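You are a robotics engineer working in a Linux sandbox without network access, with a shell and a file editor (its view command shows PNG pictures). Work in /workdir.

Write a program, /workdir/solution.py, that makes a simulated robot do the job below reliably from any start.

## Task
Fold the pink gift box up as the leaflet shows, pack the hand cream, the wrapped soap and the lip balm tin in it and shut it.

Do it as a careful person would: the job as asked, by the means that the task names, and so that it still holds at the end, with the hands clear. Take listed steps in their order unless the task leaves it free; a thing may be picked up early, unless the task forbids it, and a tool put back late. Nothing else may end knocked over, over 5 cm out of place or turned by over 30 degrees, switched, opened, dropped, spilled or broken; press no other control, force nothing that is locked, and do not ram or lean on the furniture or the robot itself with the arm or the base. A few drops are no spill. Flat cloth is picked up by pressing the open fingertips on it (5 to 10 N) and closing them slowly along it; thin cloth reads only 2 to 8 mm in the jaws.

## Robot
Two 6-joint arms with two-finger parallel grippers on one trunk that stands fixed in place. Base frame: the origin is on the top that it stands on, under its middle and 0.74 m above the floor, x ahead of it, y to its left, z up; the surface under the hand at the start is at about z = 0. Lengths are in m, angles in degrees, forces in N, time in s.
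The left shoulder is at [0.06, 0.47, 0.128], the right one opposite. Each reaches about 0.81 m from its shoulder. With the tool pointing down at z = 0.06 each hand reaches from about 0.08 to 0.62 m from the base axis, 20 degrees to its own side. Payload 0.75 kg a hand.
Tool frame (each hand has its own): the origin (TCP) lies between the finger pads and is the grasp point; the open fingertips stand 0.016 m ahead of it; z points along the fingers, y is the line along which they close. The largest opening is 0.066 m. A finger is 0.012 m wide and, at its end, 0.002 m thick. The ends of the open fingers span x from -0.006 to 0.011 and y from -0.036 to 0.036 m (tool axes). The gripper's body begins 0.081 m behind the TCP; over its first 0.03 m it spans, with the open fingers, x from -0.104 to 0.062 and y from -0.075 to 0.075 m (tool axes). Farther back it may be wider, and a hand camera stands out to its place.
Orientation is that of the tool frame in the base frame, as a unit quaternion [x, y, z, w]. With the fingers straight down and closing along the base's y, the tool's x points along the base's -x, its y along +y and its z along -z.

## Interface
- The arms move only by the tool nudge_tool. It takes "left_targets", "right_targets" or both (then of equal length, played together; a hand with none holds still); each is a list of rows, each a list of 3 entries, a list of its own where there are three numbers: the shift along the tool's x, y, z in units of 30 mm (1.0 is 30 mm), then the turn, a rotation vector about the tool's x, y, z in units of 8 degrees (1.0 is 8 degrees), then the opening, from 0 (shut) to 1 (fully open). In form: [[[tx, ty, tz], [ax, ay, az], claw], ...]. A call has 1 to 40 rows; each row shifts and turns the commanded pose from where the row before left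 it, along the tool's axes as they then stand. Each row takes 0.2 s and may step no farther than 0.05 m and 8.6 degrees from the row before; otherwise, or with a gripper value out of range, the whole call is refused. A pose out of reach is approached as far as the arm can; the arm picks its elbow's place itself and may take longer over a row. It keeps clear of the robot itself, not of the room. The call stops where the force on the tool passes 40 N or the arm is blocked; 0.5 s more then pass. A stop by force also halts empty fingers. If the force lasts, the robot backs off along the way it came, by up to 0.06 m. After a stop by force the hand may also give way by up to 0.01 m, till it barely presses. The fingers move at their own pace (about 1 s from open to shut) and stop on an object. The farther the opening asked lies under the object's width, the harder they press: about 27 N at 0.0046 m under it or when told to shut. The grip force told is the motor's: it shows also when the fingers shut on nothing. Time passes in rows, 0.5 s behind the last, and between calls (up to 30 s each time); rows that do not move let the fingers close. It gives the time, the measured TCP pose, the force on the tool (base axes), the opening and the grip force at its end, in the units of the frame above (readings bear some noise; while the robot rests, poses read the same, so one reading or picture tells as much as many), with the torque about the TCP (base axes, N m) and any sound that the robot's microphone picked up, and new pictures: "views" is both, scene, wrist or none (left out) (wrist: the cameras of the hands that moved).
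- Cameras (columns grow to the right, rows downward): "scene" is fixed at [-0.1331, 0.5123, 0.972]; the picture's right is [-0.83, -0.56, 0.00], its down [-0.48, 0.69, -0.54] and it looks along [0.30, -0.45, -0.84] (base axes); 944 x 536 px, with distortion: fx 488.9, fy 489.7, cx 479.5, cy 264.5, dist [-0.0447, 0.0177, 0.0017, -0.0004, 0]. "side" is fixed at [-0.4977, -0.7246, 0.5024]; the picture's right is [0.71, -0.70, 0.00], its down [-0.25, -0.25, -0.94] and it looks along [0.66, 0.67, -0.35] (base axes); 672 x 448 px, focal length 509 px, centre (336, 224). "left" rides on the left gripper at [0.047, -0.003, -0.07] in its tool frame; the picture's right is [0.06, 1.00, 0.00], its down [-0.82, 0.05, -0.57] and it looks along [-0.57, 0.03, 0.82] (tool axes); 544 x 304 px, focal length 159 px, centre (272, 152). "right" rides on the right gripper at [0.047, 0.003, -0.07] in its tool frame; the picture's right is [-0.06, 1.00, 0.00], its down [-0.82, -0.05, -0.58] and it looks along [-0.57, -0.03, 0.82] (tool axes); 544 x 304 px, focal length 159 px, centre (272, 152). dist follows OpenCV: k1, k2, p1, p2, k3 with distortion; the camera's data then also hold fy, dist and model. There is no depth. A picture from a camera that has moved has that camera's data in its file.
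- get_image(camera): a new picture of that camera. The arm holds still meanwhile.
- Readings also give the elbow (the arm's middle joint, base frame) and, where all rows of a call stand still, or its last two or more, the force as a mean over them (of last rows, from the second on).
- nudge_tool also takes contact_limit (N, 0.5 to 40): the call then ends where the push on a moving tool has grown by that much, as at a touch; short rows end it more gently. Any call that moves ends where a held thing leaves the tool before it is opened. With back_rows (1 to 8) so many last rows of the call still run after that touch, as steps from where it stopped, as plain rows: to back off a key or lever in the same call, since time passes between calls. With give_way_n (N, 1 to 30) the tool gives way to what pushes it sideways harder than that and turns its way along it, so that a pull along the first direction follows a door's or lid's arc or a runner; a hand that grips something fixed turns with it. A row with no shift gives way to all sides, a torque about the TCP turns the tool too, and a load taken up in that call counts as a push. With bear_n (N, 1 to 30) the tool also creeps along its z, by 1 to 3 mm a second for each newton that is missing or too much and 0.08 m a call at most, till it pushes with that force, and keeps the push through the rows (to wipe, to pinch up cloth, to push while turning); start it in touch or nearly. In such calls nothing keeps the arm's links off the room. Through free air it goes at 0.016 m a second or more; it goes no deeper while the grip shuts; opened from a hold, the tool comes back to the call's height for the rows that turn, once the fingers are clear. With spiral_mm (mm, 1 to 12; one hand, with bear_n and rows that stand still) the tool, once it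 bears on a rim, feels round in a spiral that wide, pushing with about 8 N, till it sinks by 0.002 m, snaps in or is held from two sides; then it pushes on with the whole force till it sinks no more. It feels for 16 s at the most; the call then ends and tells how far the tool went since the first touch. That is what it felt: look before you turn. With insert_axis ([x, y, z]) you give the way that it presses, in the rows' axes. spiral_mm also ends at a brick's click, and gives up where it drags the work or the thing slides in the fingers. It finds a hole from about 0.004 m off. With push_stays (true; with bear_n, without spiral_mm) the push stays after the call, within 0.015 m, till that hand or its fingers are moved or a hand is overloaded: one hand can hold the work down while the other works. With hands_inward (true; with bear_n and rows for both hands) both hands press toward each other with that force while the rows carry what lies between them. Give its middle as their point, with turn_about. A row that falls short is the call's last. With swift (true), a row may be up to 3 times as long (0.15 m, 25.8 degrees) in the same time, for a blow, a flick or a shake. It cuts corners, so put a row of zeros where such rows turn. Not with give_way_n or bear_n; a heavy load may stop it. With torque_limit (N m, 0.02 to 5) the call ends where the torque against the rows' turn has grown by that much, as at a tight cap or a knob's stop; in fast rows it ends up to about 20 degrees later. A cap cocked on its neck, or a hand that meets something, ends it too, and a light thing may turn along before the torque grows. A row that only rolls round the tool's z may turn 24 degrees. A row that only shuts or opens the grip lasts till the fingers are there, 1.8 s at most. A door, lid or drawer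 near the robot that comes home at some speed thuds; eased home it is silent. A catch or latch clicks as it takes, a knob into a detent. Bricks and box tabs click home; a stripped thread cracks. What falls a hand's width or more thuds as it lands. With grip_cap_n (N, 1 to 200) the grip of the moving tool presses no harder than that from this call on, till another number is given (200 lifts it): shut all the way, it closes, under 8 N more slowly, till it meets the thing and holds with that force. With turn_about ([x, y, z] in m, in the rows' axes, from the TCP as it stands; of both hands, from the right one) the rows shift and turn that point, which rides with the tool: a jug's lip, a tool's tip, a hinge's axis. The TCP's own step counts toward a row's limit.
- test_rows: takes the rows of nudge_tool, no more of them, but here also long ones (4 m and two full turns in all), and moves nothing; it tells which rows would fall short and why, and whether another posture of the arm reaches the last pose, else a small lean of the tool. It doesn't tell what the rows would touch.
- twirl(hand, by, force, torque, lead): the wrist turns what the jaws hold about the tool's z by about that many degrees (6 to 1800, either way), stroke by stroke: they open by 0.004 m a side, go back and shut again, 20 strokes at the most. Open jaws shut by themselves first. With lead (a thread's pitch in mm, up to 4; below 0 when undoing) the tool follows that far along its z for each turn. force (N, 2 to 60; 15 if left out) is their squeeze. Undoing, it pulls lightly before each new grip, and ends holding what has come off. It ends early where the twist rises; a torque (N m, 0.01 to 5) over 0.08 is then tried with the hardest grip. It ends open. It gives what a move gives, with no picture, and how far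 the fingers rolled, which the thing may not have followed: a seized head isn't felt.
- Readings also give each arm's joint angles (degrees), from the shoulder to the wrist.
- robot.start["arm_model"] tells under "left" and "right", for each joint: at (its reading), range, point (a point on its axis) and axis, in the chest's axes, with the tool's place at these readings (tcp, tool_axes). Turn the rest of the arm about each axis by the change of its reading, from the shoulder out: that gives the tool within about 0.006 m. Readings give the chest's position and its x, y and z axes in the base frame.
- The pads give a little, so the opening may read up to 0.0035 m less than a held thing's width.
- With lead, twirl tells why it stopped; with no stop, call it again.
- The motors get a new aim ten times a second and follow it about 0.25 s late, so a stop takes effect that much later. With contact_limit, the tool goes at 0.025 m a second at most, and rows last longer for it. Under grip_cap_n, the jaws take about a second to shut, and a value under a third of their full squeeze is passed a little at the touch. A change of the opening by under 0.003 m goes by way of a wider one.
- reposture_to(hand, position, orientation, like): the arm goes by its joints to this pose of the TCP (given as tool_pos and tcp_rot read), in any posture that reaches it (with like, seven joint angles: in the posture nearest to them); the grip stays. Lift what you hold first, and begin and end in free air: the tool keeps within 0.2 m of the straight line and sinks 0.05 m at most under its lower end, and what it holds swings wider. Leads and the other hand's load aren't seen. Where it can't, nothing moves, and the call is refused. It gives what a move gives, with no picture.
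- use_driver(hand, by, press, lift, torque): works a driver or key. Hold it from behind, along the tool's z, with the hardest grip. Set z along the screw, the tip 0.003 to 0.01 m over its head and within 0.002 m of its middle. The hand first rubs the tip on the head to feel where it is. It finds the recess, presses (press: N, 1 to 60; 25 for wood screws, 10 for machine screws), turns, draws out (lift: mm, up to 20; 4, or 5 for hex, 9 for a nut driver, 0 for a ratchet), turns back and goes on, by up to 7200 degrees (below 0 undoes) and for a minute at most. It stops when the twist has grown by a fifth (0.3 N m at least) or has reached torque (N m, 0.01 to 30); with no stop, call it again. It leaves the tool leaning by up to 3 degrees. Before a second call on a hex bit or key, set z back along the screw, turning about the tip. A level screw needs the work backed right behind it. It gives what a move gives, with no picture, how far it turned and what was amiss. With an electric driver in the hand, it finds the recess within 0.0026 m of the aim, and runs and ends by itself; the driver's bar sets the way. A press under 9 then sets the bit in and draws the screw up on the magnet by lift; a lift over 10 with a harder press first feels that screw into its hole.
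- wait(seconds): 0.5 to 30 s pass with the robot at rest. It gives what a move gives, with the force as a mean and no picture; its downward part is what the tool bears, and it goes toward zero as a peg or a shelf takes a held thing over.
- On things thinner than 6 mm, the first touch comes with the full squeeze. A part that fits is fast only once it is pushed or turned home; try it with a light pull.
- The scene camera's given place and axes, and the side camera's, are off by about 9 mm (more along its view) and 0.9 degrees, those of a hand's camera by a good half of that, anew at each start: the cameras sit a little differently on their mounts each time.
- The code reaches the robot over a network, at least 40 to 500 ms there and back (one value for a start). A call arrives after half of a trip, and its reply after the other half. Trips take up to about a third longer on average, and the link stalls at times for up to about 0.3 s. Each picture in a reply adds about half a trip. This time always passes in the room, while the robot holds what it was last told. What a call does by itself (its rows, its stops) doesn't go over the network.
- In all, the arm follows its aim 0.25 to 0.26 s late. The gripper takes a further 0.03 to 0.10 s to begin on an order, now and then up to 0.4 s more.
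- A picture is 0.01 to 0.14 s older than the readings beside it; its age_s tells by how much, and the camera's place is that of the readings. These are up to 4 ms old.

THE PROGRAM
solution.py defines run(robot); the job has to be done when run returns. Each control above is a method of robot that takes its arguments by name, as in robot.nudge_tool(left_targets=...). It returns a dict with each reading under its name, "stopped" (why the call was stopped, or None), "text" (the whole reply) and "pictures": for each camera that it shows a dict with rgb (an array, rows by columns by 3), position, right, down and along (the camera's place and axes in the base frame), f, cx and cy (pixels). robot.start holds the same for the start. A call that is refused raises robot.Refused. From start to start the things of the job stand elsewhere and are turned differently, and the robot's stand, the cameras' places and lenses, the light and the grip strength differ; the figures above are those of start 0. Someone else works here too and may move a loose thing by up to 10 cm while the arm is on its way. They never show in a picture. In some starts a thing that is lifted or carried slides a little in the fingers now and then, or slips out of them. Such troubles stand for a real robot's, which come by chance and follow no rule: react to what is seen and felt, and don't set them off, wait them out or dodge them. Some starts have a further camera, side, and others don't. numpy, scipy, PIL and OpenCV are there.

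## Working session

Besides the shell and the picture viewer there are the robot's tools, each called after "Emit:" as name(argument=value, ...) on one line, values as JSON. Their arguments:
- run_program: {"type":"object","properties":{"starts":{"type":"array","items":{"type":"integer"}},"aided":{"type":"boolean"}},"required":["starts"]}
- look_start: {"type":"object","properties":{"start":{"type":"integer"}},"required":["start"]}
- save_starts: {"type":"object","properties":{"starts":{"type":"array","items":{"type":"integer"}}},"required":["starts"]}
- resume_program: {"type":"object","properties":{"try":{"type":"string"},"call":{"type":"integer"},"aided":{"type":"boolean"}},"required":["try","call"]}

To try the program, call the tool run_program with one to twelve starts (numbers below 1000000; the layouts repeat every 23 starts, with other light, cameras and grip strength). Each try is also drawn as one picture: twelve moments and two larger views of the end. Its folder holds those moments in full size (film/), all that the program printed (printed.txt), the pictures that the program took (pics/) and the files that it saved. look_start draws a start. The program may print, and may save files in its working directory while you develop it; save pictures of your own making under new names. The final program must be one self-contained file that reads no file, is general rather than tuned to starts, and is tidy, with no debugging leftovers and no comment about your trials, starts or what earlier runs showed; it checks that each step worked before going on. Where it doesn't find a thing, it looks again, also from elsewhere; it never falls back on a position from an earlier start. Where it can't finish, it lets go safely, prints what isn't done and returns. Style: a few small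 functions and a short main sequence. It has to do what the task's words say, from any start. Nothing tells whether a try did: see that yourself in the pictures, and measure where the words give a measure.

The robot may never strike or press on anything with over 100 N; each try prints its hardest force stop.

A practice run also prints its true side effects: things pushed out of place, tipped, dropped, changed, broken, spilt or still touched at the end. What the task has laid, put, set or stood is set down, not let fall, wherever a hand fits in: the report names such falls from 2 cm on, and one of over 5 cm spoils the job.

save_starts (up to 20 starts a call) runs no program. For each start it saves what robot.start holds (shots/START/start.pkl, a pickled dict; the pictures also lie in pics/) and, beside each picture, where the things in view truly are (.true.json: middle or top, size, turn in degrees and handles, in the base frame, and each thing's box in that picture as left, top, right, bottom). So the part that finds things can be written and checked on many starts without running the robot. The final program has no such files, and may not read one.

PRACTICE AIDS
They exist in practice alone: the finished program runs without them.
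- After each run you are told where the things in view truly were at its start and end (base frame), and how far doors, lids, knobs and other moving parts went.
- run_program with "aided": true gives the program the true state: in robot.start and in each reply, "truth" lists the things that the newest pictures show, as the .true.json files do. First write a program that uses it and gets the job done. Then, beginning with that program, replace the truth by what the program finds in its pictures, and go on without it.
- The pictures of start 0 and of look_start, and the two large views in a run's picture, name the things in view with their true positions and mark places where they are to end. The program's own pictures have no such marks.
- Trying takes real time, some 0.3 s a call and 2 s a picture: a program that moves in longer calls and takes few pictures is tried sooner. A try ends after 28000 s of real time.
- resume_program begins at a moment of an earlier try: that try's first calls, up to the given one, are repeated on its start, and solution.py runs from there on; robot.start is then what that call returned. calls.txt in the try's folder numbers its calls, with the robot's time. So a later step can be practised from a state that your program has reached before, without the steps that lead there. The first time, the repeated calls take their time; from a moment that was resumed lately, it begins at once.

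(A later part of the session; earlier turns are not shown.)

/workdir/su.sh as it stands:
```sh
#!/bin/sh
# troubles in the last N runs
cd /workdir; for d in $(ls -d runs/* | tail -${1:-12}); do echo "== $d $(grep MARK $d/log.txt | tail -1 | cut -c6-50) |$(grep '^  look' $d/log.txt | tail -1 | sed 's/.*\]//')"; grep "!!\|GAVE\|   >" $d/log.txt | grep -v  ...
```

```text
truly, at the end (base frame, m): pink gift box middle [0.174, -0.006, 0.002], turned 179.0 degrees; hand cream middle [0.171, -0.045, 0.013], turned 1.0 degrees; pink gift box inside top [0.174, -0.008, 0.003], turned 179.0 degrees; wrapped soap middle [0.199, 0.018, 0.013], turned 89.0 degrees; lip balm tin middle [0.143, 0.015, 0.013], turned 10.0 degrees; gift goods board middle [0.143, 0.286, 0.005], turned -79.0 degrees; pink gift box left back ear middle [0.226, -0.091, 0.027], turned to 89.4 degrees (shut 90.0, open 0.0); gift box leaflet middle [0.474, -0.083, 0.133], turned -76.0 degrees; pink gift box left front ear middle [0.229, 0.076, 0.027], turned to 89.6 degrees (shut 90.0, open 0.0); pink gift box wall top middle [0.176, 0.077, 0.053], turned to 82.2 degrees (shut 90.0, open 0.0); pink gift box back wall middle [0.173, -0.094, 0.027], turned to 87.6 degrees (shut 90.0, open 0.0); pink gift box front wall middle [0.176, 0.081, 0.027], turned to 89.5 degrees (shut 90.0, open 0.0); pink gift box inner wall middle [0.176, 0.073, 0.028], turned to 96.9 degrees (shut 90.0, open 0.0); pink gift box lid flap middle [0.176, 0.069, 0.031], turned to 87.2 degrees (shut 90.0, open 0.0); pink gift box right back ear middle [0.12, -0.089, 0.027], turned to 89.6 degrees (shut 90.0, open 0.0); pink gift box right front ear middle [0.124, 0.078, 0.027], turned to 89.6 degrees (shut 90.0, open 0.0)
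truly, parts that move: pink gift box left front ear turns from 90 (shut) to 0 (open) degrees: -0 at the start, -48 to 153.5 on the way, 89.6 at the end; pink gift box left side turns from 90 (shut) to 0 (open) degrees: -0 at the start, -0 to 151.7 on the way, 89.7 at the end; pink gift box front wall turns from 90 (shut) to 0 (open) degrees: -0 at the start, -0.1 to 89.9 on the way, 89.5 at the end; pink gift box wall top turns from 90 (shut) to 0 (open) degrees: -0 at the start, -0.5 to 96.5 on the way, 82.2 at the end; pink gift box inner wall turns from 90 (shut) to 0 (open) degrees: -0 at the start, -0.2 to 109.2 on the way, 96.9 at the end; pink gift box left back ear turns from 90 (shut) to 0 (open) degrees: 0 at the start, -48 to 153.7 on the way, 89.4 at the end; pink gift box right front ear turns from 90 (shut) to 0 (open) degrees: -0 at the start, -73.5 to 152.1 on the way, 89.6 at the end; pink gift box right side turns from 90 (shut) to 0 (open) degrees: -0 at the start, -0 to 159.3 on the way, 89.9 at the end

start 80: the program ran to its end; ended at 906 s after 370 calls; force stops 0; side effects: none; picture: runs/080_start80/film.png
truly, at the start (base frame, m): pink gift box middle [0.218, -0.044, 0.002], turned 31.0 degrees; hand cream middle [0.043, -0.266, 0.019], turned 75.0 degrees; pink gift box inside top [0.217, -0.042, 0.003], turned 31.0 degrees; wrapped soap middle [0.114, -0.284, 0.019], turned 75.0 degrees; lip balm tin middle [0.187, -0.303, 0.019], turned 75.0 degrees; gift goods board middle [0.116, -0.285, 0.005], turned 75.0 degrees; pink gift box inner wall middle [0.304, -0.19, 0.002], turned to -0.0 degrees (shut 90.0, open 0.0); pink gift box left front ear middle [0.183, -0.195, 0.002], turned to -0.0 degrees (shut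 90.0, open 0.0); pink gift box wall top middle [0.289, -0.165, 0.002], turned to -0.0 degrees (shut 90.0, open 0.0); pink gift box right lid wing middle [0.188, 0.197, 0.002], turned to 0.0 degrees (shut 90.0, open 0.0); pink gift box front wall middle [0.275, -0.14, 0.002], turned to -0.0 degrees (shut 90.0, open 0.0); pink gift box right back ear middle [0.253, 0.107, 0.002], turned to 0.0 degrees (shut 90.0, open 0.0)
truly, at the end (base frame, m): pink gift box middle [0.187, 0.008, 0.002], turned 0.0 degrees; hand cream middle [0.183, 0.046, 0.013], turned -4.0 degrees; pink gift box inside top [0.187, 0.009, 0.003], turned 0.0 degrees; wrapped soap middle [0.209, -0.017, 0.013], turned -91.0 degrees; lip balm tin middle [0.153, -0.012, 0.013], turned -16.0 degrees; gift goods board middle [0.116, -0.285, 0.005], turned 75.0 degrees; pink gift box right back ear middle [0.241, 0.091, 0.027], turned to 89.7 degrees (shut 90.0, open 0.0); pink gift box right front ear middle [0.239, -0.076, 0.027], turned to 89.6 degrees (shut 90.0, open 0.0); pink gift box back wall middle [0.188, 0.095, 0.027], turned to 87.5 degrees (shut 90.0, open 0.0); pink gift box wall top middle [0.187, -0.076, 0.053], turned to 85.0 degrees (shut 90.0, open 0.0); pink gift box front wall middle [0.187, -0.079, 0.027], turned to 89.5 degrees (shut 90.0, open 0.0); pink gift box inner wall middle [0.187, -0.072, 0.028], turned to 94.1 degrees (shut 90.0, open 0.0); pink gift box lid flap middle [0.187, -0.068, 0.033], turned to 87.8 degrees (shut 90.0, open 0.0); pink gift box left back ear middle [0.135, 0.091, 0.027], turned to 89.7 degrees (shut 90.0, open 0.0); pink gift box left front ear middle [0.134, -0.075, 0.027], turned to 89.6 degrees (shut 90.0, open 0.0); pink gift box right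 lid wing middle [0.263, 0.011, 0.034], turned to 94.9 degrees (shut 90.0, open 0.0)
truly, parts that move: pink gift box inner wall turns from 90 (shut) to 0 (open) degrees: -0 at the start, -0.3 to 109.5 on the way, 94.1 at the end; pink gift box left front ear turns from 90 (shut) to 0 (open) degrees: -0 at the start, -73.6 to 151.4 on the way, 89.6 at the end; pink gift box wall top turns from 90 (shut) to 0 (open) degrees: -0 at the start, -0.6 to 96.5 on the way, 85 at the end; pink gift box right lid wing turns from 90 (shut) to 0 (open) degrees: 0 at the start, 0 to 159.5 on the way, 94.9 at the end; pink gift box front wall turns from 90 (shut) to 0 (open) degrees: -0 at the start, -0.1 to 90 on the way, 89.5 at the end; pink gift box right back ear turns from 90 (shut) to 0 (open) degrees: 0 at the start, -42.9 to 154.3 on the way, 89.7 at the end; pink gift box left side turns from 90 (shut) to 0 (open) degrees: -0 at the start, -0 to 159.4 on the way, 89.9 at the end; pink gift box lid flap turns from 90 (shut) to 0 (open) degrees: 0 at the start, 0 to 131.6 on the way, 87.8 at the end

start 84: the program ran to its end; ended at 974 s after 392 calls; force stops 0; side effects: none; picture: runs/080_start84/film.png
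truly, at the start (base frame, m): pink gift box middle [0.195, -0.005, 0.002], turned 179.0 degrees; hand cream middle [0.201, 0.315, 0.019], turned -70.0 degrees; pink gift box inside top [0.195, -0.007, 0.003], turned 179.0 degrees; wrapped soap middle [0.133, 0.29, 0.019], turned -70.0 degrees; lip balm tin middle [0.061, 0.265, 0.019], turned -70.0 degrees; pink gift box lid flap middle [0.186, -0.326, 0.002], turned to 0.0 degrees (shut 90.0, open 0.0); pink gift box left lid wing middle [0.286, -0.23, 0.002], turned to 0.0 degrees (shut 90.0, open 0.0); gift goods board middle [0.131, 0.29, 0.005], turned -70.0 degrees; pink gift box lid middle [0.189, -0.224, 0.002], turned to 0.0 degrees (shut 90.0, open 0.0); gift box leaflet middle [0.477, -0.098, 0.133], turned -92.0 degrees; pink gift box inner wall middle [0.199, 0.165, 0.002], turned to -0.0 degrees (shut 90.0, open 0.0); pink gift box left back ear middle [0.299, -0.119, 0.002], turned to 0.0 degrees (shut 90.0, open 0.0); pink gift box wall top middle [0.198, 0.136, 0.002], turned to -0.0 degrees (shut 90.0, open 0.0); pink gift box left front ear middle [0.305, 0.105, 0.002], turned to -0.0 degrees (shut 90.0, open 0.0); pink gift box right lid wing middle [0.092, -0.225, 0.002], turned to 0.0 degrees (shut 90.0, open 0.0)
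truly, at the end (base frame, m): pink gift box middle [0.181, -0.008, 0.002], turned 179.0 degrees; hand cream middle [0.177, -0.047, 0.013], turned 1.0 degrees; pink gift box inside top [0.181, -0.01, 0.003], turned 179.0 degrees; wrapped soap middle [0.205, 0.015, 0.013], turned 89.0 degrees; lip balm tin middle [0.148, 0.012, 0.013], turned 19.0 degrees; gift goods board middle [0.131, 0.29, 0.005], turned -70.0 degrees; gift box leaflet middle [0.477, -0.098, 0.133], turned -92.0 degrees; pink gift box left back ear middle [0.233, -0.092, 0.027], turned to 89.5 degrees (shut 90.0, open 0.0); pink gift box left front ear middle [0.234, 0.075, 0.027], turned to 89.6 degrees (shut 90.0, open 0.0); pink gift box back wall middle [0.18, -0.096, 0.027], turned to 87.6 degrees (shut 90.0, open 0.0); pink gift box wall top middle [0.182, 0.075, 0.053], turned to 86.0 degrees (shut 90.0, open 0.0); pink gift box front wall middle [0.182, 0.079, 0.027], turned to 89.5 degrees (shut 90.0, open 0.0); pink gift box inner wall middle [0.181, 0.071, 0.028], turned to 93.2 degrees (shut 90.0, open 0.0); pink gift box lid flap middle [0.181, 0.067, 0.03], turned to 86.9 degrees (shut 90.0, open 0.0); pink gift box right back ear middle [0.127, -0.091, 0.027], turned to 89.5 degrees (shut 90.0, open 0.0); pink gift box left lid wing middle [0.255, -0.013, 0.032], turned to 96.1 degrees (shut 90.0, open 0.0)
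truly, parts that move: pink gift box lid flap turns from 90 (shut) to 0 (open) degrees: 0 at the start, 0 to 131.2 on the way, 86.9 at the end; pink gift box left lid wing turns from 90 (shut) to 0 (open) degrees: 0 at the start, 0 to 161.8 on the way, 96.1 at the end; pink gift box lid turns from 90 (shut) to 0 (open) degrees: 0 at the start, -1.2 to 93.9 on the way, 92.8 at the end; pink gift box inner wall turns from 90 (shut) to 0 (open) degrees: -0 at the start, -0.2 to 109 on the way, 93.2 at the end; pink gift box left back ear turns from 90 (shut) to 0 (open) degrees: 0 at the start, -45.2 to 152.4 on the way, 89.5 at the end; pink gift box wall top turns from 90 (shut) to 0 (open) degrees: -0 at the start, -0.5 to 96.8 on the way, 86 at the end; pink gift box left front ear turns from 90 (shut) to 0 (open) degrees: -0 at the start, -45.3 to 152.7 on the way, 89.6 at the end; pink gift box right lid wing turns from 90 (shut) to 0 (open) degrees: 0 at the start, 0 to 159.6 on the way, 95.1 at the end
Trying to fold up the near side: the right side doesn't stand up

start 90: the program ran to its end; ended at 1037 s after 392 calls; force stops 0; side effects: none; picture: runs/080_start90/film.png
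truly, at the start (base frame, m): pink gift box middle [0.199, -0.099, 0.002], turned 173.0 degrees; hand cream middle [0.256, 0.282, 0.019], turned -96.0 degrees; pink gift box inside top [0.198, -0.101, 0.003], turned 173.0 degrees; wrapped soap middle [0.183, 0.289, 0.019], turned -96.0 degrees; lip balm tin middle [0.107, 0.297, 0.019], turned -96.0 degrees; pink gift box left lid wing middle [0.266, -0.332, 0.002], turned to 0.0 degrees (shut 90.0, open 0.0); pink gift box lid flap middle [0.157, -0.418, 0.002], turned to 0.0 degrees (shut 90.0, open 0.0); pink gift box left back ear middle [0.29, -0.224, 0.002], turned to 0.0 degrees (shut 90.0, open 0.0); pink gift box lid middle [0.17, -0.316, 0.002], turned to 0.0 degrees (shut 90.0, open 0.0); gift goods board middle [0.181, 0.289, 0.005], turned -96.0 degrees; pink gift box back wall middle [0.184, -0.21, 0.002], turned to -0.0 degrees (shut 90.0, open 0.0); pink gift box right lid wing middle [0.074, -0.307, 0.002], turned to 0.0 degrees (shut 90.0, open 0.0); pink gift box left side middle [0.305, -0.113, 0.002], turned to -0.0 degrees (shut 90.0, open 0.0); gift box leaflet middle [0.499, -0.056, 0.133], turned -82.0 degrees
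truly, at the end (base frame, m): pink gift box middle [0.175, -0.009, 0.002], turned -179.0 degrees; hand cream middle [0.172, -0.047, 0.013], turned 0.0 degrees; pink gift box inside top [0.175, -0.011, 0.003], turned -179.0 degrees; wrapped soap middle [0.196, 0.019, 0.013], turned 90.0 degrees; lip balm tin middle [0.142, 0.013, 0.013], turned -6.0 degrees; gift goods board middle [0.181, 0.29, 0.005], turned -96.0 degrees; pink gift box left back ear middle [0.229, -0.092, 0.027], turned to 90.4 degrees (shut 90.0, open 0.0); pink gift box left front ear middle [0.227, 0.075, 0.027], turned to 89.6 degrees (shut 90.0, open 0.0); pink gift box back wall middle [0.176, -0.097, 0.027], turned to 87.7 degrees (shut 90.0, open 0.0); pink gift box wall top middle [0.174, 0.074, 0.053], turned to 81.5 degrees (shut 90.0, open 0.0); pink gift box front wall middle [0.174, 0.078, 0.027], turned to 89.5 degrees (shut 90.0, open 0.0); pink gift box inner wall middle [0.175, 0.07, 0.028], turned to 97.6 degrees (shut 90.0, open 0.0); pink gift box lid flap middle [0.175, 0.066, 0.029], turned to 86.7 degrees (shut 90.0, open 0.0); gift box leaflet middle [0.499, -0.056, 0.133], turned -82.0 degrees; pink gift box right back ear middle [0.123, -0.093, 0.027], turned to 89.6 degrees (shut 90.0, open 0.0); pink gift box right front ear middle [0.122, 0.074, 0.027], turned to 89.6 degrees (shut 90.0, open 0.0)
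truly, parts that move: pink gift box left lid wing turns from 90 (shut) to 0 (open) degrees: 0 at the start, 0 to 159.1 on the way, 94.6 at the end; pink gift box lid flap turns from 90 (shut) to 0 (open) degrees: 0 at the start, 0 to 131.9 on the way, 86.7 at the end; pink gift box left back ear turns from 90 (shut) to 0 (open) degrees: 0 at the start, -32.6 to 154.1 on the way, 90.4 at the end; pink gift box lid turns from 90 (shut) to 0 (open) degrees: 0 at the start, -1.2 to 93.9 on the way, 93 at the end; pink gift box back wall turns from 90 (shut) to 0 (open) degrees: -0 at the start, -0.3 to 90.5 on the way, 87.7 at the end; pink gift box right lid wing turns from 90 (shut) to 0 (open) degrees: 0 at the start, 0 to 158.8 on the way, 94.6 at the end; pink gift box left side turns from 90 (shut) to 0 (open) degrees: -0 at the start, -0 to 147.9 on the way, 89.6 at the end; pink gift box wall top turns from 90 (shut) to 0 (open) degrees: -0 at the start, -0.5 to 96.9 on the way, 81.5 at the end
Trying to fold up the far side: the left side doesn't stand up
```

```bash
cd /workdir; ./su.sh 12
```

```text
== runs/080_start49 take the hands away call 401 t 980.0 real 162 | BW 90/88 L 92/93 F 76/87 RS 94/90
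!! Trying to fold up the far side: the left side doesn't stand up
== runs/080_start59 take the hands away call 377 t 958.6 real 156 | BW 89/88 L 90/93 F 75/87 RS 94/90
== runs/080_start65 take the hands away call 634 t 1604.2 real 22 | BW 87/88 L 93/92 F 79/87 RS 94/90
!! Trying to fold up the near side: the right side doesn't stand up
== runs/080_start70 take the hands away call 385 t 1033.1 real 16 | BW 87/88 L 91/93 F 79/87 RS 95/90
!! Trying to pack the lip balm: it is not in the hand
== runs/080_start71 turn in the front ears call 122 t 302.8 real  | FW 39/44 WT 36/23 LS 88/84 RS 93/89
!! Trying to lock the front wall: the tabs don't click home
 > 446 stopped in row 12 (right hand): the force on the tool passed its limit at 40 N 
!! Trying to lock the front wall: stopped in row 12 (right hand): the force on the tool passed its limit at 40 N 
!! Trying to lock the front wall: the tabs don't click home
 > 587 stopped in row 4 (right hand): the force on the tool passed its limit at 40 N 
!! Trying to lock the front wall: stopped in row 4 (right hand): the force on the tool passed its limit at 40 N 
GAVE UP lock the front wall
== runs/080_start73 take the hands away call 379 t 997.2 real 164 | BW 90/88 L 90/93 F 76/87 RS 94/90
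== runs/080_start75 turn in the front ears call 154 t 389.5 real  | FW 31/35 WT 7/26 IW 97/73 RS 95/90
!! Trying to fold up the far side: the left side doesn't stand up
!! Trying to lock the front wall: the tabs don't click home
 > 232 stopped in row 4 (right hand): the force on the tool passed its limit at 40 N 
!! Trying to lock the front wall: stopped in row 4 (right hand): the force on the tool passed its limit at 40 N 
 > 264 stopped in row 3 (right hand): the force on the tool passed its limit at 40 N 
!! Trying to lock the front wall: stopped in row 3 (right hand): the force on the tool passed its limit at 40 N 
!! Trying to lock the front wall: the tabs don't click home
GAVE UP lock the front wall
== runs/080_start78 take the hands away call 360 t 868.5 real 147 | BW 88/88 L 90/92 F 85/88 RS 94/90
== runs/080_start79 take the hands away call 369 t 943.9 real 156 | BW 90/88 L 89/92 F 78/87 RS 95/90
== runs/080_start80 take the hands away call 370 t 905.5 real 154 | BW 97/88 L 82/92 F 84/88 LS 95/90
== runs/080_start84 take the hands away call 392 t 973.8 real 152 | BW 87/88 L 91/93 RS 94/90
!! Trying to fold up the near side: the right side doesn't stand up
== runs/080_start90 take the hands away call 392 t 1037.2 real 16 | BW 83/88 L 98/93 F 77/87 RS 96/90
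!! Trying to fold up the far side: the left side doesn't stand up
```

```bash
cd /workdir && cat src/c_job.py
```

```text
# ---------------------------------------------------------------- working at the box

def chained(start, way):
    """The way with each pose in whichever of its two half turns follows on from the pose before."""
    poses = [start]
    for pose in way:
        poses.append(pose if np.sum(pose.axes[:, :2] * poses[-1].axes[:, :2]) > 0 else pose.half_turned())
    return poses[1:]


def drawn_back(arm, height):
    """The hand's aim drawn back along the fingers to this height, and set more upright if the arm needs that."""
    pose = arm.aim.shifted(arm.aim.axes[:, 2] / arm.aim.axes[2, 2] * max(0, height - arm.aim.tips[2]))
    for _ in range(4):
        if not arm.reaches(pose):
            pose.axes = Rotation.from_rotvec(np.cross(Z, pose.axes[:, 2]) / 4).as_matrix() @ pose.axes
    return pose


def route(arm, goal, height, eye=None):
    """A way up, across and down to the goal, which ends with the camera toward eye or the arm's own end."""
    if goal.axes[:, 0] @ (vec(-0.3, np.sign(SHOULDER[arm.side][1]), 0) if eye is None else eye) < 0:
        goal = goal.half_turned()
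    first, last = drawn_back(arm, height), goal.shifted(Z * max(0, height - goal.tips[2]))
    way = [arm.aim.shifted(0 * Z), first]
    for part in (1 / 3, 2 / 3):
        pose, swung = first.toward(last, part), arm.tool((1 - part) * arm.joints(first) + part * arm.joints(last))
        pose.axes = swung[:3, :3]
        if not arm.reaches(pose):
            pose.tips[:2] = moved(swung, FINGERTIPS)[:2]
        way.append(pose)
    return way + [last, goal]


class Bench:
    """The arms, the cameras and the box. The front arm faces the front wall, the back arm the lid."""

    def __init__(self, robot):
        self.robot, self.arms, self.box = robot, Arms(robot), Box(200, 0)
        self.front, self.back, self.inward = self.arms.left, self.arms.right, 1
        self.cameras = {arm: HandCamera(arm, robot.start["pictures"][arm.side]) for arm in (self.front, self.back)}
        self.scene_pose = self.surveyed = None
        self.locked = False

    def orient(self):
        """Deal out the arms' roles. Inward is the sign of the box's x on the side of the trunk."""
        self.inward = 1 if cos(self.box.state[2]) < 0 else -1
        self.front, self.back = (self.arms.left, self.arms.right)[::self.inward]
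        self.front.room_behind = 65

    def end(self, arm):
        """The sign of the box's y at this arm's end."""
        return 1 if arm is self.back else -1

    def pose(self, at, down, across, gap=0, force=0 * X, finger=0):
        """A pose given in the box's axes, with the jaws' middle or one finger (1 or -1) at that point."""
        z, axes = unit(down), self.box.pose[:3, :3]
        y = unit(across - z * (z @ across))
        return Pose(moved(self.box.pose, vec(*at) + finger * y * gap / 2),
                    axes @ np.column_stack([np.cross(y, z), y, z]), gap, axes @ force)

    def go(self, arm, *way, pace=10):
        self.arms.move({arm: chained(arm.aim, way)}, pace)

    def together(self, *pairs, pace=10):
        """Move both hands through pairs of poses, the front hand's first."""
        self.arms.move({arm: chained(arm.aim, way) for arm, way in zip((self.front, self.back), zip(*pairs))}, pace)

    def braced(self, arm, *way, pace=10):
        """Move one hand while the other, which holds the box down, leans against its push."""
        held = (self.front if arm is self.back else self.back).aim
        self.together(*[(Pose(held.tips, held.axes, held.gap, held.force * Z - pose.force * vec(0.5, 0.5, 0)),
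                         pose)[::self.end(arm)] for pose in way], pace=pace)

    def travel(self, arm, goal, height=90, eye=None):
        self.arms.move({arm: route(arm, goal, height, eye)}, 30)

    def hover(self, places, lean=0, tilt=0, turn=0):
        """Hold each hand of places open at its point, whose y is counted toward the front arm."""
        ways = {}
        for arm, (x, y, z) in places.items():
            own = np.sign(SHOULDER[arm.side][1])
            axes = rot(X, -own * lean) @ rot(Y, tilt) @ rot(Z, own * turn) @ np.column_stack([own * Y, own * X, -Z])
            ways[arm] = route(arm, Pose((x, y * self.inward, z), axes, WIDEST), min(z, 100), axes[:, 0])
        self.arms.move(ways, 30)

    def hold(self, arm, x, y, force, lean=35, height=3):
        """Press on the card at this point."""
        down, z = (0, -self.end(arm) * sin(lean), -cos(lean)), height + 5 * sin(lean)
        self.travel(arm, self.pose((x, y, z + 20), down, X), 110)
        self.go(arm, self.pose((x, y, z + 1), down, X), self.pose((x, y, z), down, X, 0, -force * Z), pace=6)

    def lower(self, arm, way):
        """Go from pose to pose till the hand bears on something, and tell whether it stayed free."""
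        for pose in way:
            if arm.force[2] < 7:
                self.go(arm, pose)
        return arm.force[2] < 7

    def park(self):
        self.hover({self.front: (320, 330, 200), self.back: (320, -330, 200)})

    def wait(self, seconds):
        self.arms.call("wait", seconds=seconds)

    def picture(self, camera):
        return View(self.robot.get_image(camera=camera)["pictures"][camera])

    def view(self, arm=None):
        """A new, calibrated view from this arm's camera or, with none, from the scene camera."""
        if arm:
            return self.cameras[arm].place(self.picture(arm.side))
        view = self.picture("scene")
        view.place(self.scene_pose, self.box.pose[:3, 3], 2.5, 0.3)
        return view

    def look(self, *arms):
        """Find the box anew, and tell how far it has moved."""
        before = self.box.state[:3].copy()
        if not self.box.track([self.view(arm) for arm in (None, *arms)]):
            raise Failed("the box can't be made out")
        return np.linalg.norm((self.box.state[:3] - before) * vec(1, 1, 2))

    def survey(self):
        """Look at the box with both hands above it, unless that has just been done."""
        if self.surveyed == (self.front.aim, self.back.aim):
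            return
        if self.box["back wall"] < 25:
            self.hover({self.front: (180, 85, 170), self.back: (180, -295, 170)})
        else:
            self.hover({self.back: (180, -305, 110)}, 11)
            self.hover({self.front: (180, 85, 170)})
        for arm in (self.front, self.back):
            self.arms.anchor(arm)
        self.look(self.front, self.back)
        self.surveyed = self.front.aim, self.back.aim

    def pin(self, arm, *where):
        """Hold the box down, and make sure with the other hand's camera that it lies where it lay."""
        self.hold(arm, *where)
        if self.look(self.front if arm is self.back else self.back) > 15:
            raise Failed("the box has moved")

    def slide(self, way):
        """Shift and turn the box with both hands pressed on it."""
        def presses(z, force=0):
            return [self.pose((0, spot, z), (0, -0.25 * np.sign(spot), -1), X, 0, -force * Z)
                    for spot in (-110 if self.box["front wall"] < 5 else -50, 170)]

        for arm, pose in zip((self.front, self.back), presses(25)):
            self.travel(arm, pose, 110)
        pairs = [presses(5), presses(4, 8), presses(4, 8)]
        for _ in range(4):
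            self.box.state[:3] += way / 4
            pairs.append(presses(4, 8))
            for last, new in zip(*pairs[-2:]):
                last.force = new.force = 4.5 * unit(new.tips - last.tips) - 8 * Z
        self.together(*pairs, presses(5), presses(30), pace=6)

    def astride(self, z, gap=0, force=0):
        """The pose that has the upright front wall between the jaws."""
        return self.pose((0, -84.8, z), -Z, Y, gap, -force * Z)

    def tow(self, way):
        """Shift and turn the box by its front wall."""
        self.travel(self.front, self.astride(70, 36), 110, -X)
        poses = [self.astride(30, 36), *[self.astride(30)] * 4]
        for _ in range(4):
            self.box.state[:3] += way / 4
            poses.append(self.astride(30, 0, 2))
        self.go(self.front, *poses, *[self.astride(30, 30)] * 3, self.astride(80, 30), pace=7)

    def bring(self, x, y, leeway=1.0):
        """Put the box in this place, square between the arms."""
        for tries in range(5):
            self.survey()
            way = vec(x, y * self.inward, 90 + 90 * self.inward) - self.box.state[:3]
            way[2] = (way[2] + 180) % 360 - 180
            if np.all(abs(way) < vec(6, 9, 3) * (leeway + tries / 4)):
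                return
            (self.tow if self.locked else self.slide)(way)
        raise Failed("the box doesn't slide into place")

    def back_off(self):
        """Let go of whatever the hands are on and draw them back."""
        for arm in (self.front, self.back):
            loose = Pose(arm.aim.tips, arm.aim.axes, min(arm.width + 10, WIDEST))
            try:
                self.go(arm, arm.aim.shifted(0 * Z), loose, loose)
                self.go(arm, drawn_back(arm, min(arm.aim.tips[2] + 60, 150)))
                self.arms.anchor(arm)
            except (Failed, self.robot.Refused) as trouble:
                print(f"The {arm.side} hand is not free: {trouble}")


# ---------------------------------------------------------------- the steps

def find_blank(bench):
    """Find the flat box in a picture of the scene camera, and give that view."""
    box, view, fits = bench.box, bench.picture("scene"), []
    rough = box.search(view, range(0, 360, 10), 300)
    for box.state in (rough[0], next(state for state in rough if cos(state[2] - rough[0][2]) < 0)):
        box.state, tried = box.search(view, range(-9, 10, 3), 40)[0], copy.copy(view)
        fits.append((box.fit([tried], np.r_[30, 30, 10, np.zeros(len(PANELS))]), box.state, tried))
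    agree, box.state, view = max(fits, key=lambda fit: fit[0])
    if agree < 150:
        bench.park()
        raise Failed("the flat box is not in view")
    return view


def take_bearings(bench):
    """Find the flat box, and calibrate the arms and the cameras on it."""
    box, scene = bench.box, find_blank(bench)
    scene_from_box = np.linalg.inv(box.pose) @ scene.pose
    bench.orient()
    shots = {bench.back: [], bench.front: []}
    for arm in shots:
        arm.recalibrate(np.zeros(6))
    for x, y, z, *stance in ((180, -90, 180, 0, 0, 0), (250, -130, 130, 20, 0, 25), (240, -10, 150, 0, 10, -20),
                             (130, 0, 130, -5, -10, 60), (130, -70, 110, 10, 0, -10), (200, -130, 140, 5, -15, 80)):
        bench.hover({bench.front: (x, y + 160, z), bench.back: (x, y - 160, z)}, *stance)
        for arm in shots:
            shots[arm].append(bench.picture(arm.side))
    scene = find_blank(bench)
    if np.linalg.norm((np.linalg.inv(box.pose) @ scene.pose @ np.linalg.inv(scene_from_box))[:2, 3]) > 6:
        raise Failed("the box has moved")
    scene_from_box = np.linalg.inv(box.pose) @ scene.pose
    shots = {bench.cameras[arm]: views for arm, views in shots.items()}
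    for camera, views in shots.items():
        camera.find_mount(views)
    calibrate(box, shots, (55, 40, 30, 20, 14, 9, 6, 4, 3))
    calibrate(box, shots, (12, 8, 5, 4, 3, 3))
    bench.scene_pose = box.pose @ scene_from_box


class Edge:
    """The free edge of a panel that lies on the table, which a hand swings up about its crease."""

    def __init__(self, bench, arm, panel, y, width):
        _, crease, self.out, _ = PANELS[panel]
        self.bench, self.arm, self.pivot, self.width = bench, arm, crease + vec(0, y, 1.5), width

    def at(self, angle):
        """The edge's lower corner, and the directions outward along the panel and across it."""
        along, across = self.out * cos(angle) + Z * sin(angle), Z * cos(angle) - self.out * sin(angle)
        return self.pivot + self.width * along - 1.5 * across, along, across

    def pry(self, push):
        """Press the shut fingers against the cut edge and lift it, so that it stays clear of the table."""
        bench, arm, out, sideways, z = self.bench, self.arm, self.out, abs(self.out[0]) * Y, 1

        def pose(angle, lift=0, push=0, off=1, above=0):
            corner, along, across = self.at(angle)
            return bench.pose(corner + off * out + (z + above) * Z, 0.07 * out - Z - 0.21 * sideways,
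                              out + 0.09 * sideways, 0, lift * across - push * along)

        bench.travel(arm, pose(0, off=10, above=20), 80)
        bench.go(arm, pose(0, off=9, above=6), pose(0, -5, off=9), pace=5)
        z += arm.settle()
        bench.braced(arm, pose(0, -9, 4, 9), pose(0, -9, 4), pose(0, -9, push), pace=3)
        bench.braced(arm, *[pose(angle, 200 / self.width * min(1, angle / 15), push) for angle in np.linspace(0, 45, 5)], pace=4)
        bench.braced(arm, pose(45), pose(35, off=17))

    def hooked(self, angle, lift=0, off=0, above=0):
        """The pose that has the inside of one open finger behind the edge."""
        lean, gap = np.interp(angle, (60, 120), (20, 48)), np.interp(angle, (45, 110), (WIDEST, 30))
        corner, along, across = self.at(angle)
        down = -self.out * sin(lean) - Z * cos(lean)
        point = corner + 11 * (down if angle + lean < 90 else -along) + off * self.out + above * Z
        return self.bench.pose(point, down, Z * sin(lean) - self.out * cos(lean), gap, lift * across, 1)

    def reach_behind(self, angle):
        self.bench.travel(self.arm, self.hooked(angle, off=14, above=25), self.arm.aim.tips[2])
        self.bench.go(self.arm, self.hooked(angle, off=12), pace=6)

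    def overfold(self, start, to):
        """Card springs back, so fold it far beyond square and keep it there for a while."""
        angles = [start, *(angle for angle in (30, 45, 65, 80, 90, 110, 130) if start < angle < to), to]
        self.bench.go(self.arm, *[self.hooked(angle, 160 / self.width) for angle in angles],
                      self.hooked(to, 320 / self.width), pace=6)
        self.bench.wait(12)
        self.bench.go(self.arm, *map(self.hooked, (120, 90, 65)), self.hooked(65, above=50))


def stand_up(bench, panel, y, width, push, to, least):
    """Crease a panel with the back hand so that it stands upright."""
    edge, angle = Edge(bench, bench.back, panel, y, width), bench.box[panel]
    bench.box.expect({panel: 90})
    if angle < 10:
        edge.pry(push)
    edge.reach_behind(max(17, angle - 15))
    edge.overfold(max(17, angle - 15), to + 6 * (angle > 65))
    bench.survey()
    if bench.box[panel] < least:
        raise Failed(f"the {panel} doesn't stand up")


def named(sign, panel):
    return ("left " if sign < 0 else "right ") + panel


def raise_side(bench, near):
    """Fold up the side near the trunk (1) or far from it (-1)."""
    sign = near * bench.inward
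    bench.bring(*((200, -55) if near > 0 else (165, -75)))
    bench.pin(bench.front, -sign * (25 + 20 * near), 32 + 10 * near, 24)
    for ear in ("front ear", "back ear"):
        bench.box[named(sign, ear)] = -15
    stand_up(bench, named(sign, "side"), 64, 51, 12, 155 + 3 * near, 83)


def turn_ear(bench, arm, sign):
    """Pinch an ear from above, twist it far inward and bring it back to square."""
    end = bench.end(arm)

    def pose(angle, gap=0, above=0, off=0):
        along = rot(Z, end * sign * angle) @ (end * Y)
        across = np.cross(Z, along)
        return bench.pose(vec(87 * sign, 83.2 * end - 1.6, 38 + above) + 32 * along - off * end * sign * across, -Z, across, gap)

    way = [pose(0, 56, 30, 8), pose(0, 56, 0, 8), pose(0), pose(0), pose(0), *map(pose, np.linspace(19, 153, 8))]
    way = min((chained(first, way) for first in (way[0], way[0].half_turned())),
              key=lambda way: abs(np.unwrap([arm.joints(pose)[5] for pose in way], period=360)).max())
    bench.travel(arm, way[0], 90, way[0].axes[:, 0])
    bench.go(arm, *way[1:])
    bench.wait(8)
    bench.go(arm, *map(pose, (132, 111, 90)), pose(90, 24), pose(90, 24), pose(90, 24, 30))


def turn_ears(bench, which):
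    arm, holder, y = (bench.back, bench.front, -110) if which == "back" else (bench.front, bench.back, 115)
    ears = {sign: named(sign, which + " ear") for sign in (bench.inward, -bench.inward)}
    bench.bring(200, -55, leeway=2.5)
    bench.pin(holder, 0, y, 12)
    for sign, ear in ears.items():
        if bench.box[ear] < 60:
            bench.box.expect({ear: 90})
            turn_ear(bench, arm, sign)
    bench.survey()
    if min(bench.box[ear] for ear in ears.values()) < 60:
        raise Failed("an ear sticks out")


def raise_front(bench):
    """Swing the front wall up against the ears."""
    arm, start = bench.front, max(11, bench.box["front wall"] - 10)
    edge = Edge(bench, arm, "front wall", 0, 108)

    def behind(angle, off=2):
        lean, (corner, along, across) = np.interp(angle, (45, 90), (0, 18)), edge.at(angle)
        depth = 18 * (vec(0, sin(24), -cos(24)) if angle < 50 else -along)
        return bench.pose(corner + depth - off * Y, (0, sin(lean), -cos(lean)), Y, 0, 1.5 * across)

    if bench.box["front wall"] < 9:
        edge.pry(9)
        bench.go(arm, behind(30, 24), behind(start, 22))
    else:
        bench.travel(arm, behind(start, 30), 120)
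    bench.go(arm, *[behind(angle) for angle in (start, 25, 45, 65, 80, 90) if angle >= start], pace=8)


def roll_front(bench):
    """Roll the inner wall over the ears till both walls lie between the jaws."""
    def pose(angle):
        lean = np.interp(angle, (90, 160), (30, 0))
        along, across = vec(0, sin(angle), cos(angle)), vec(0, cos(angle), -sin(angle))
        return bench.pose(vec(0, -83, 52) + 40 * along, (0, sin(lean), -cos(lean)), vec(0, cos(lean), sin(lean)),
                          min(WIDEST, (40 * sin(angle) + 10) / cos(lean)), 3 * across, -1)

    if bench.box["front wall"] > 25 and bench.box["wall top"] + bench.box["inner wall"] > 60:
        outside, upright = (bench.pose((0, y, 33), (0, sin(46), -cos(46)), Y, WIDEST, finger=1) for y in (-145, -93))
        bench.travel(bench.front, outside, 120, -X)
        bench.go(bench.front, upright, pace=5)
    else:
        raise_front(bench)
        bench.go(bench.front, *map(pose, (20, 45, 70)), pace=5)
    bench.go(bench.front, *map(pose, (80, 90, 110, 130, 150, 165)), pace=5)


def pinch_front(bench):
    """Pinch the doubled wall at its foot, with a new grip whenever it sticks, and bear down till both tabs click."""
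    arm, astride = bench.front, bench.astride
    for _ in range(16):
        if arm.width > 10:
            bench.go(arm, *[astride(7, arm.width + 3.5)] * 2)
            bench.go(arm, *[astride(16, 7)] * 4)
        elif bench.arms.clicks < 2:
            bench.go(arm, *[astride(15, 7, 26)] * 15, pace=2)
    gap = max(30, arm.width + 10)
    bench.go(arm, astride(15, 7, 8), *[astride(16, gap)] * 3, astride(80, gap))


def lock_front(bench):
    """Double the front wall over the ears and press its tabs home."""
    box = bench.box
    bench.bring(200, -55, leeway=2.5)
    bench.pin(bench.back, 0, 50, 18)
    box.expect({panel: box[panel] for panel in ("front wall", "wall top", "inner wall")})
    if box["front wall"] < 72:
        bench.arms.clicks = 0
        roll_front(bench)
        box["front wall"], box["wall top"], box["inner wall"] = 90, 82, 98
        pinch_front(bench)
    bench.hold(bench.front, 0, -83, 28, 10, 54)
    bench.wait(6)
    if bench.arms.clicks < 2:
        raise Failed("the tabs don't click home")
    bench.locked, box.unsure = True, []


def raise_wing(bench, near):
    sign = near * bench.inward
    bench.bring(176, 66)
    bench.pin(bench.front, -sign * (26 + 12 * near), 188, 24, 28)
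    stand_up(bench, named(sign, "wing"), 240, 43, 14, 151, 85)


def set_lid_ajar(bench):
    """Lift the lid by a wing, so that it stays clear of the table."""
    arm, sign = bench.back, -bench.inward

    def pose(angle, gap=0, above=0):
        return bench.pose(vec(71 * sign, 85, above) + rot(X, angle) @ vec(0, 160, 29), (0.2 * sign, 0, -1), X, gap)

    bench.pin(bench.front, 0, 10, 14, 25)
    bench.box.expect({"back wall": 13})
    bench.travel(arm, pose(0, 40, 40))
    bench.go(arm, pose(0, 40), *map(pose, (0, 0, 0, 15, 30, 42)))
    bench.wait(6)
    bench.go(arm, pose(15), pose(15, 30), pose(15, 30), pose(15, 30, 50))
    bench.survey()
    if bench.box["back wall"] < 7:
        raise Failed("the lid still lies on the table")


def raise_flap(bench):
    """Put a finger under the flap's edge, press the lid down in front of it and crease the flap."""
    arm = bench.back

    def under(y, z):
        return bench.pose((0, y, z), (0, -sin(38), -cos(38)), Y, WIDEST, finger=-1)

    bench.bring(200, 74, leeway=1.2)
    if bench.box["back wall"] < 7:
        set_lid_ajar(bench)
    bench.box.expect({"back wall": 8, "flap": 78})
    bench.travel(arm, under(375, 50), 130, -X)
    bench.go(arm, under(352, 18), under(324, 11))
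    bench.hold(bench.front, 0, 168, 24, 28)
    Edge(bench, arm, "flap", 0, 43).overfold(30, 134)
    bench.survey()
    if bench.box["flap"] < 65:
        raise Failed("the flap doesn't stand up")


def on_lid(bench, angle, reach, lean, force=1, off=0):
    """The pose that has the shut fingers on the lid's outside, this far from its hinge, at this angle to the table."""
    along, across = vec(0, cos(angle), sin(angle)), vec(0, -sin(angle), cos(angle))
    hinge = vec(0, 85, 1.5) + rot(X, min(angle, 90)) @ (50.9 * Y)
    return bench.pose(hinge + reach * along - (3 + off) * across, (0, -sin(lean), -cos(lean)), X, 0, force * across)


def raise_lid(bench):
    """Fold the back wall up with the lid."""
    def pose(angle):
        return on_lid(bench, angle, 140, 45, off=np.interp(angle, (8, 40), (13, 0)))

    bench.bring(200, 74, leeway=2)
    if bench.box["back wall"] < 5:
        set_lid_ajar(bench)
    bench.pin(bench.front, 0, -35, 16, 23)
    bench.box.expect({"back wall": 48})
    bench.travel(bench.back, on_lid(bench, 8, 180, 45, 0, 18))
    bench.go(bench.back, *map(pose, (8, 25, 40, 55, 70, 80, 90, 103)))
    bench.wait(15)
    bench.go(bench.back, *map(pose, (90, 75, 60, 45, 35)))
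    bench.survey()
    if bench.box["back wall"] < 30:
        raise Failed("the lid doesn't stay up")


def over(arm, gift):
    """The pose of the open hand over a gift, leaning along it and away from the shoulder as far as the arm needs."""
    outward = np.degrees(np.arctan2(*(gift.state[:2] - SHOULDER[arm.side][:2])[::-1]))
    heading = gift.state[2] + 180 * (cos(gift.state[2] - outward) < 0)
    poses = [Pose((*gift.state[:2], 70), rot(Z, heading) @ rot(Y, 180 + lean), WIDEST) for lean in (18, 22, 26, 30, 35)]
    return next((pose for pose in poses if arm.reaches(pose.shifted(5 * Z))), poses[-1])


def approach(bench, gift):
    """Find a gift, from several places if need be, and go on till the hand's camera shows it under the hand."""
    arm = bench.front
    for x, y in ((160, 240), (180, 60), (260, 260), (90, 200), (250, 150)):
        bench.hover({arm: (x, y, 120)}, -24)
        for _ in range(4):
            if not gift.find(bench.view(arm)):
                break
            goal, last = over(arm, gift), arm.aim
            bench.arms.move({arm: [goal]}, 20)
            if last.steps_to(goal, 10) == 1:
                return
    raise Failed("it is not in view")


def pick(bench, gift):
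    """Lift a gift. The jaws open only a little wider than it and feel their way down, as another may lie close by."""
    approach(bench, gift)
    arm, axes, low = bench.front, bench.front.aim.axes, gift.state[3] + 6.5
    for play, aside in ((14, 0), (7, 0), (8, 3), (8, -3), (30, 0)):
        spot, gap = vec(*gift.state[:2], 0) + aside * axes[:, 1], min(gift.width + play, WIDEST)
        bench.go(arm, Pose(spot + 38 * Z, axes, gap))
        if bench.lower(arm, [Pose(spot + z * Z, axes, gap) for z in np.arange(27, low + 3, -3.5)]):
            bench.go(arm, *[Pose(spot + low * Z, axes, gap) for gap in (gap, gap, 0, 0, 0)])
            bench.go(arm, arm.aim.shifted(26 * Z))
            return
    raise Failed("the fingers don't get down beside it")


def pack(bench, gift, across, along, turn):
    """Set a gift down in the box, this far from the middle toward the far side and the lid, turned from crosswise."""
    arm = bench.front

    def held(z, along=along, turn=turn):
        heading = bench.box.state[2] + (turn - 90) * bench.inward
        return Pose(moved(bench.box.pose, vec(-bench.inward * across, along, z)),
                    rot(Z, heading - np.degrees(np.arctan2(axes[1, 1], axes[0, 1]))) @ axes, 0)

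    bench.bring(180, -15, leeway=2)
    if gift.is_in(bench.box, bench.view(arm)):
        return
    pick(bench, gift)
    axes = arm.aim.axes
    for way in ([held(72, -135, 0)], [held(72), held(28)]):
        if arm.width < 12:
            raise Failed("it is not in the hand")
        bench.arms.move({arm: way})
    bench.lower(arm, map(held, (21, 15, 11, 8)))
    loose = Pose(arm.aim.tips, arm.aim.axes, min(arm.width + 11, WIDEST))
    bench.go(arm, *[loose] * 4, loose.shifted(Z * (78 - loose.tips[2])))
    bench.survey()
    if not gift.is_in(bench.box, bench.view(arm)):
        raise Failed("it is not in the box")


def shut(bench):
    """Lower the lid, tuck its flap in behind the front wall and press it home."""
    front, back, box = bench.front, bench.back, bench.box

    def lid(angle, force=1):
        return on_lid(bench, angle, np.interp(angle, (115, 158), (135, 90)), np.interp(angle, (90, 170), (55, 20)), force)

    def finger(at, force=0 * X):
        return bench.pose(at, (0, sin(42), -cos(42)), Y, 0, force)

    def flap(angle, fold, force=0, off=0):
        return finger(vec(0, 79 - off, 52.4) + rot(X, angle) @ (163 * Y + rot(X, fold) @ (24 * Y)), force * Y)

    bench.survey()
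    if box["lid"] < 70:
        bench.bring(180, -15, leeway=2)
    start = np.clip(box["back wall"] - 13, 28, 75)
    box.expect({"lid": 92, "back wall": 88})
    bench.travel(front, finger((0, -82, 75)), 90, -X)
    bench.go(front, finger((0, -82, 56)), finger((0, -82, 55), -10 * Z), pace=6)
    bench.go(back, *[lid(angle) for angle in (start, 55, 70, 85, 100, 115, 130, 145) if angle >= start], pace=7)
    bench.go(front, finger((0, -82, 58)), finger((0, -100, 66)), flap(158, 75, off=20), pace=6)
    bench.go(back, lid(158), pace=7)
    bench.go(front, flap(158, 115, 3), pace=4)
    bench.together((flap(169, 112, 3), lid(169, 2)), pace=4)
    bench.go(front, flap(169, 90, off=20))
    bench.go(back, lid(180, 12), pace=4)
    bench.wait(25)
    bench.go(back, *[lid(angle, 0) for angle in (180, 170, 160, 140)])
    bench.wait(15)
    bench.survey()
    if box["back wall"] + box["lid"] < 175:
        raise Failed("the lid doesn't stay down")


STEPS = (("find the box", take_bearings),
         ("fold up the far side", raise_side, -1),
         ("fold up the near side", raise_side, 1),
         ("turn in the back ears", turn_ears, "back"),
         ("turn in the front ears", turn_ears, "front"),
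         ("lock the front wall", lock_front),
         ("fold the near wing", raise_wing, 1),
         ("fold the far wing", raise_wing, -1),
         ("fold the flap", raise_flap),
         ("fold up the back wall", raise_lid),
         ("pack the hand cream", pack, Gift("green", 90, 30), -3, 32, 0),
         ("pack the soap", pack, Gift("purple", 70, 44), 25, -26, 90),
         ("pack the lip balm", pack, Gift("gold", 53, 53), -31, -22, 0),
         ("shut the box", shut),
         ("take the hands away", Bench.park))


def attempt(bench, name, step, *arguments):
    for _ in range(10):
        try:
            step(bench, *arguments)
            return True
        except (Failed, bench.robot.Refused) as trouble:
            print(f"Trying to {name}: {trouble}")
            bench.back_off()
    return False


def run(robot):
    bench = Bench(robot)
    for arm in (bench.front, bench.back):
        bench.arms.anchor(arm)
    for i, step in enumerate(STEPS):
        if not attempt(bench, *step):
            print("Not done:", "; ".join(name for name, *_ in STEPS[i:]))
            return
    print("The box is folded, packed and shut.")
```

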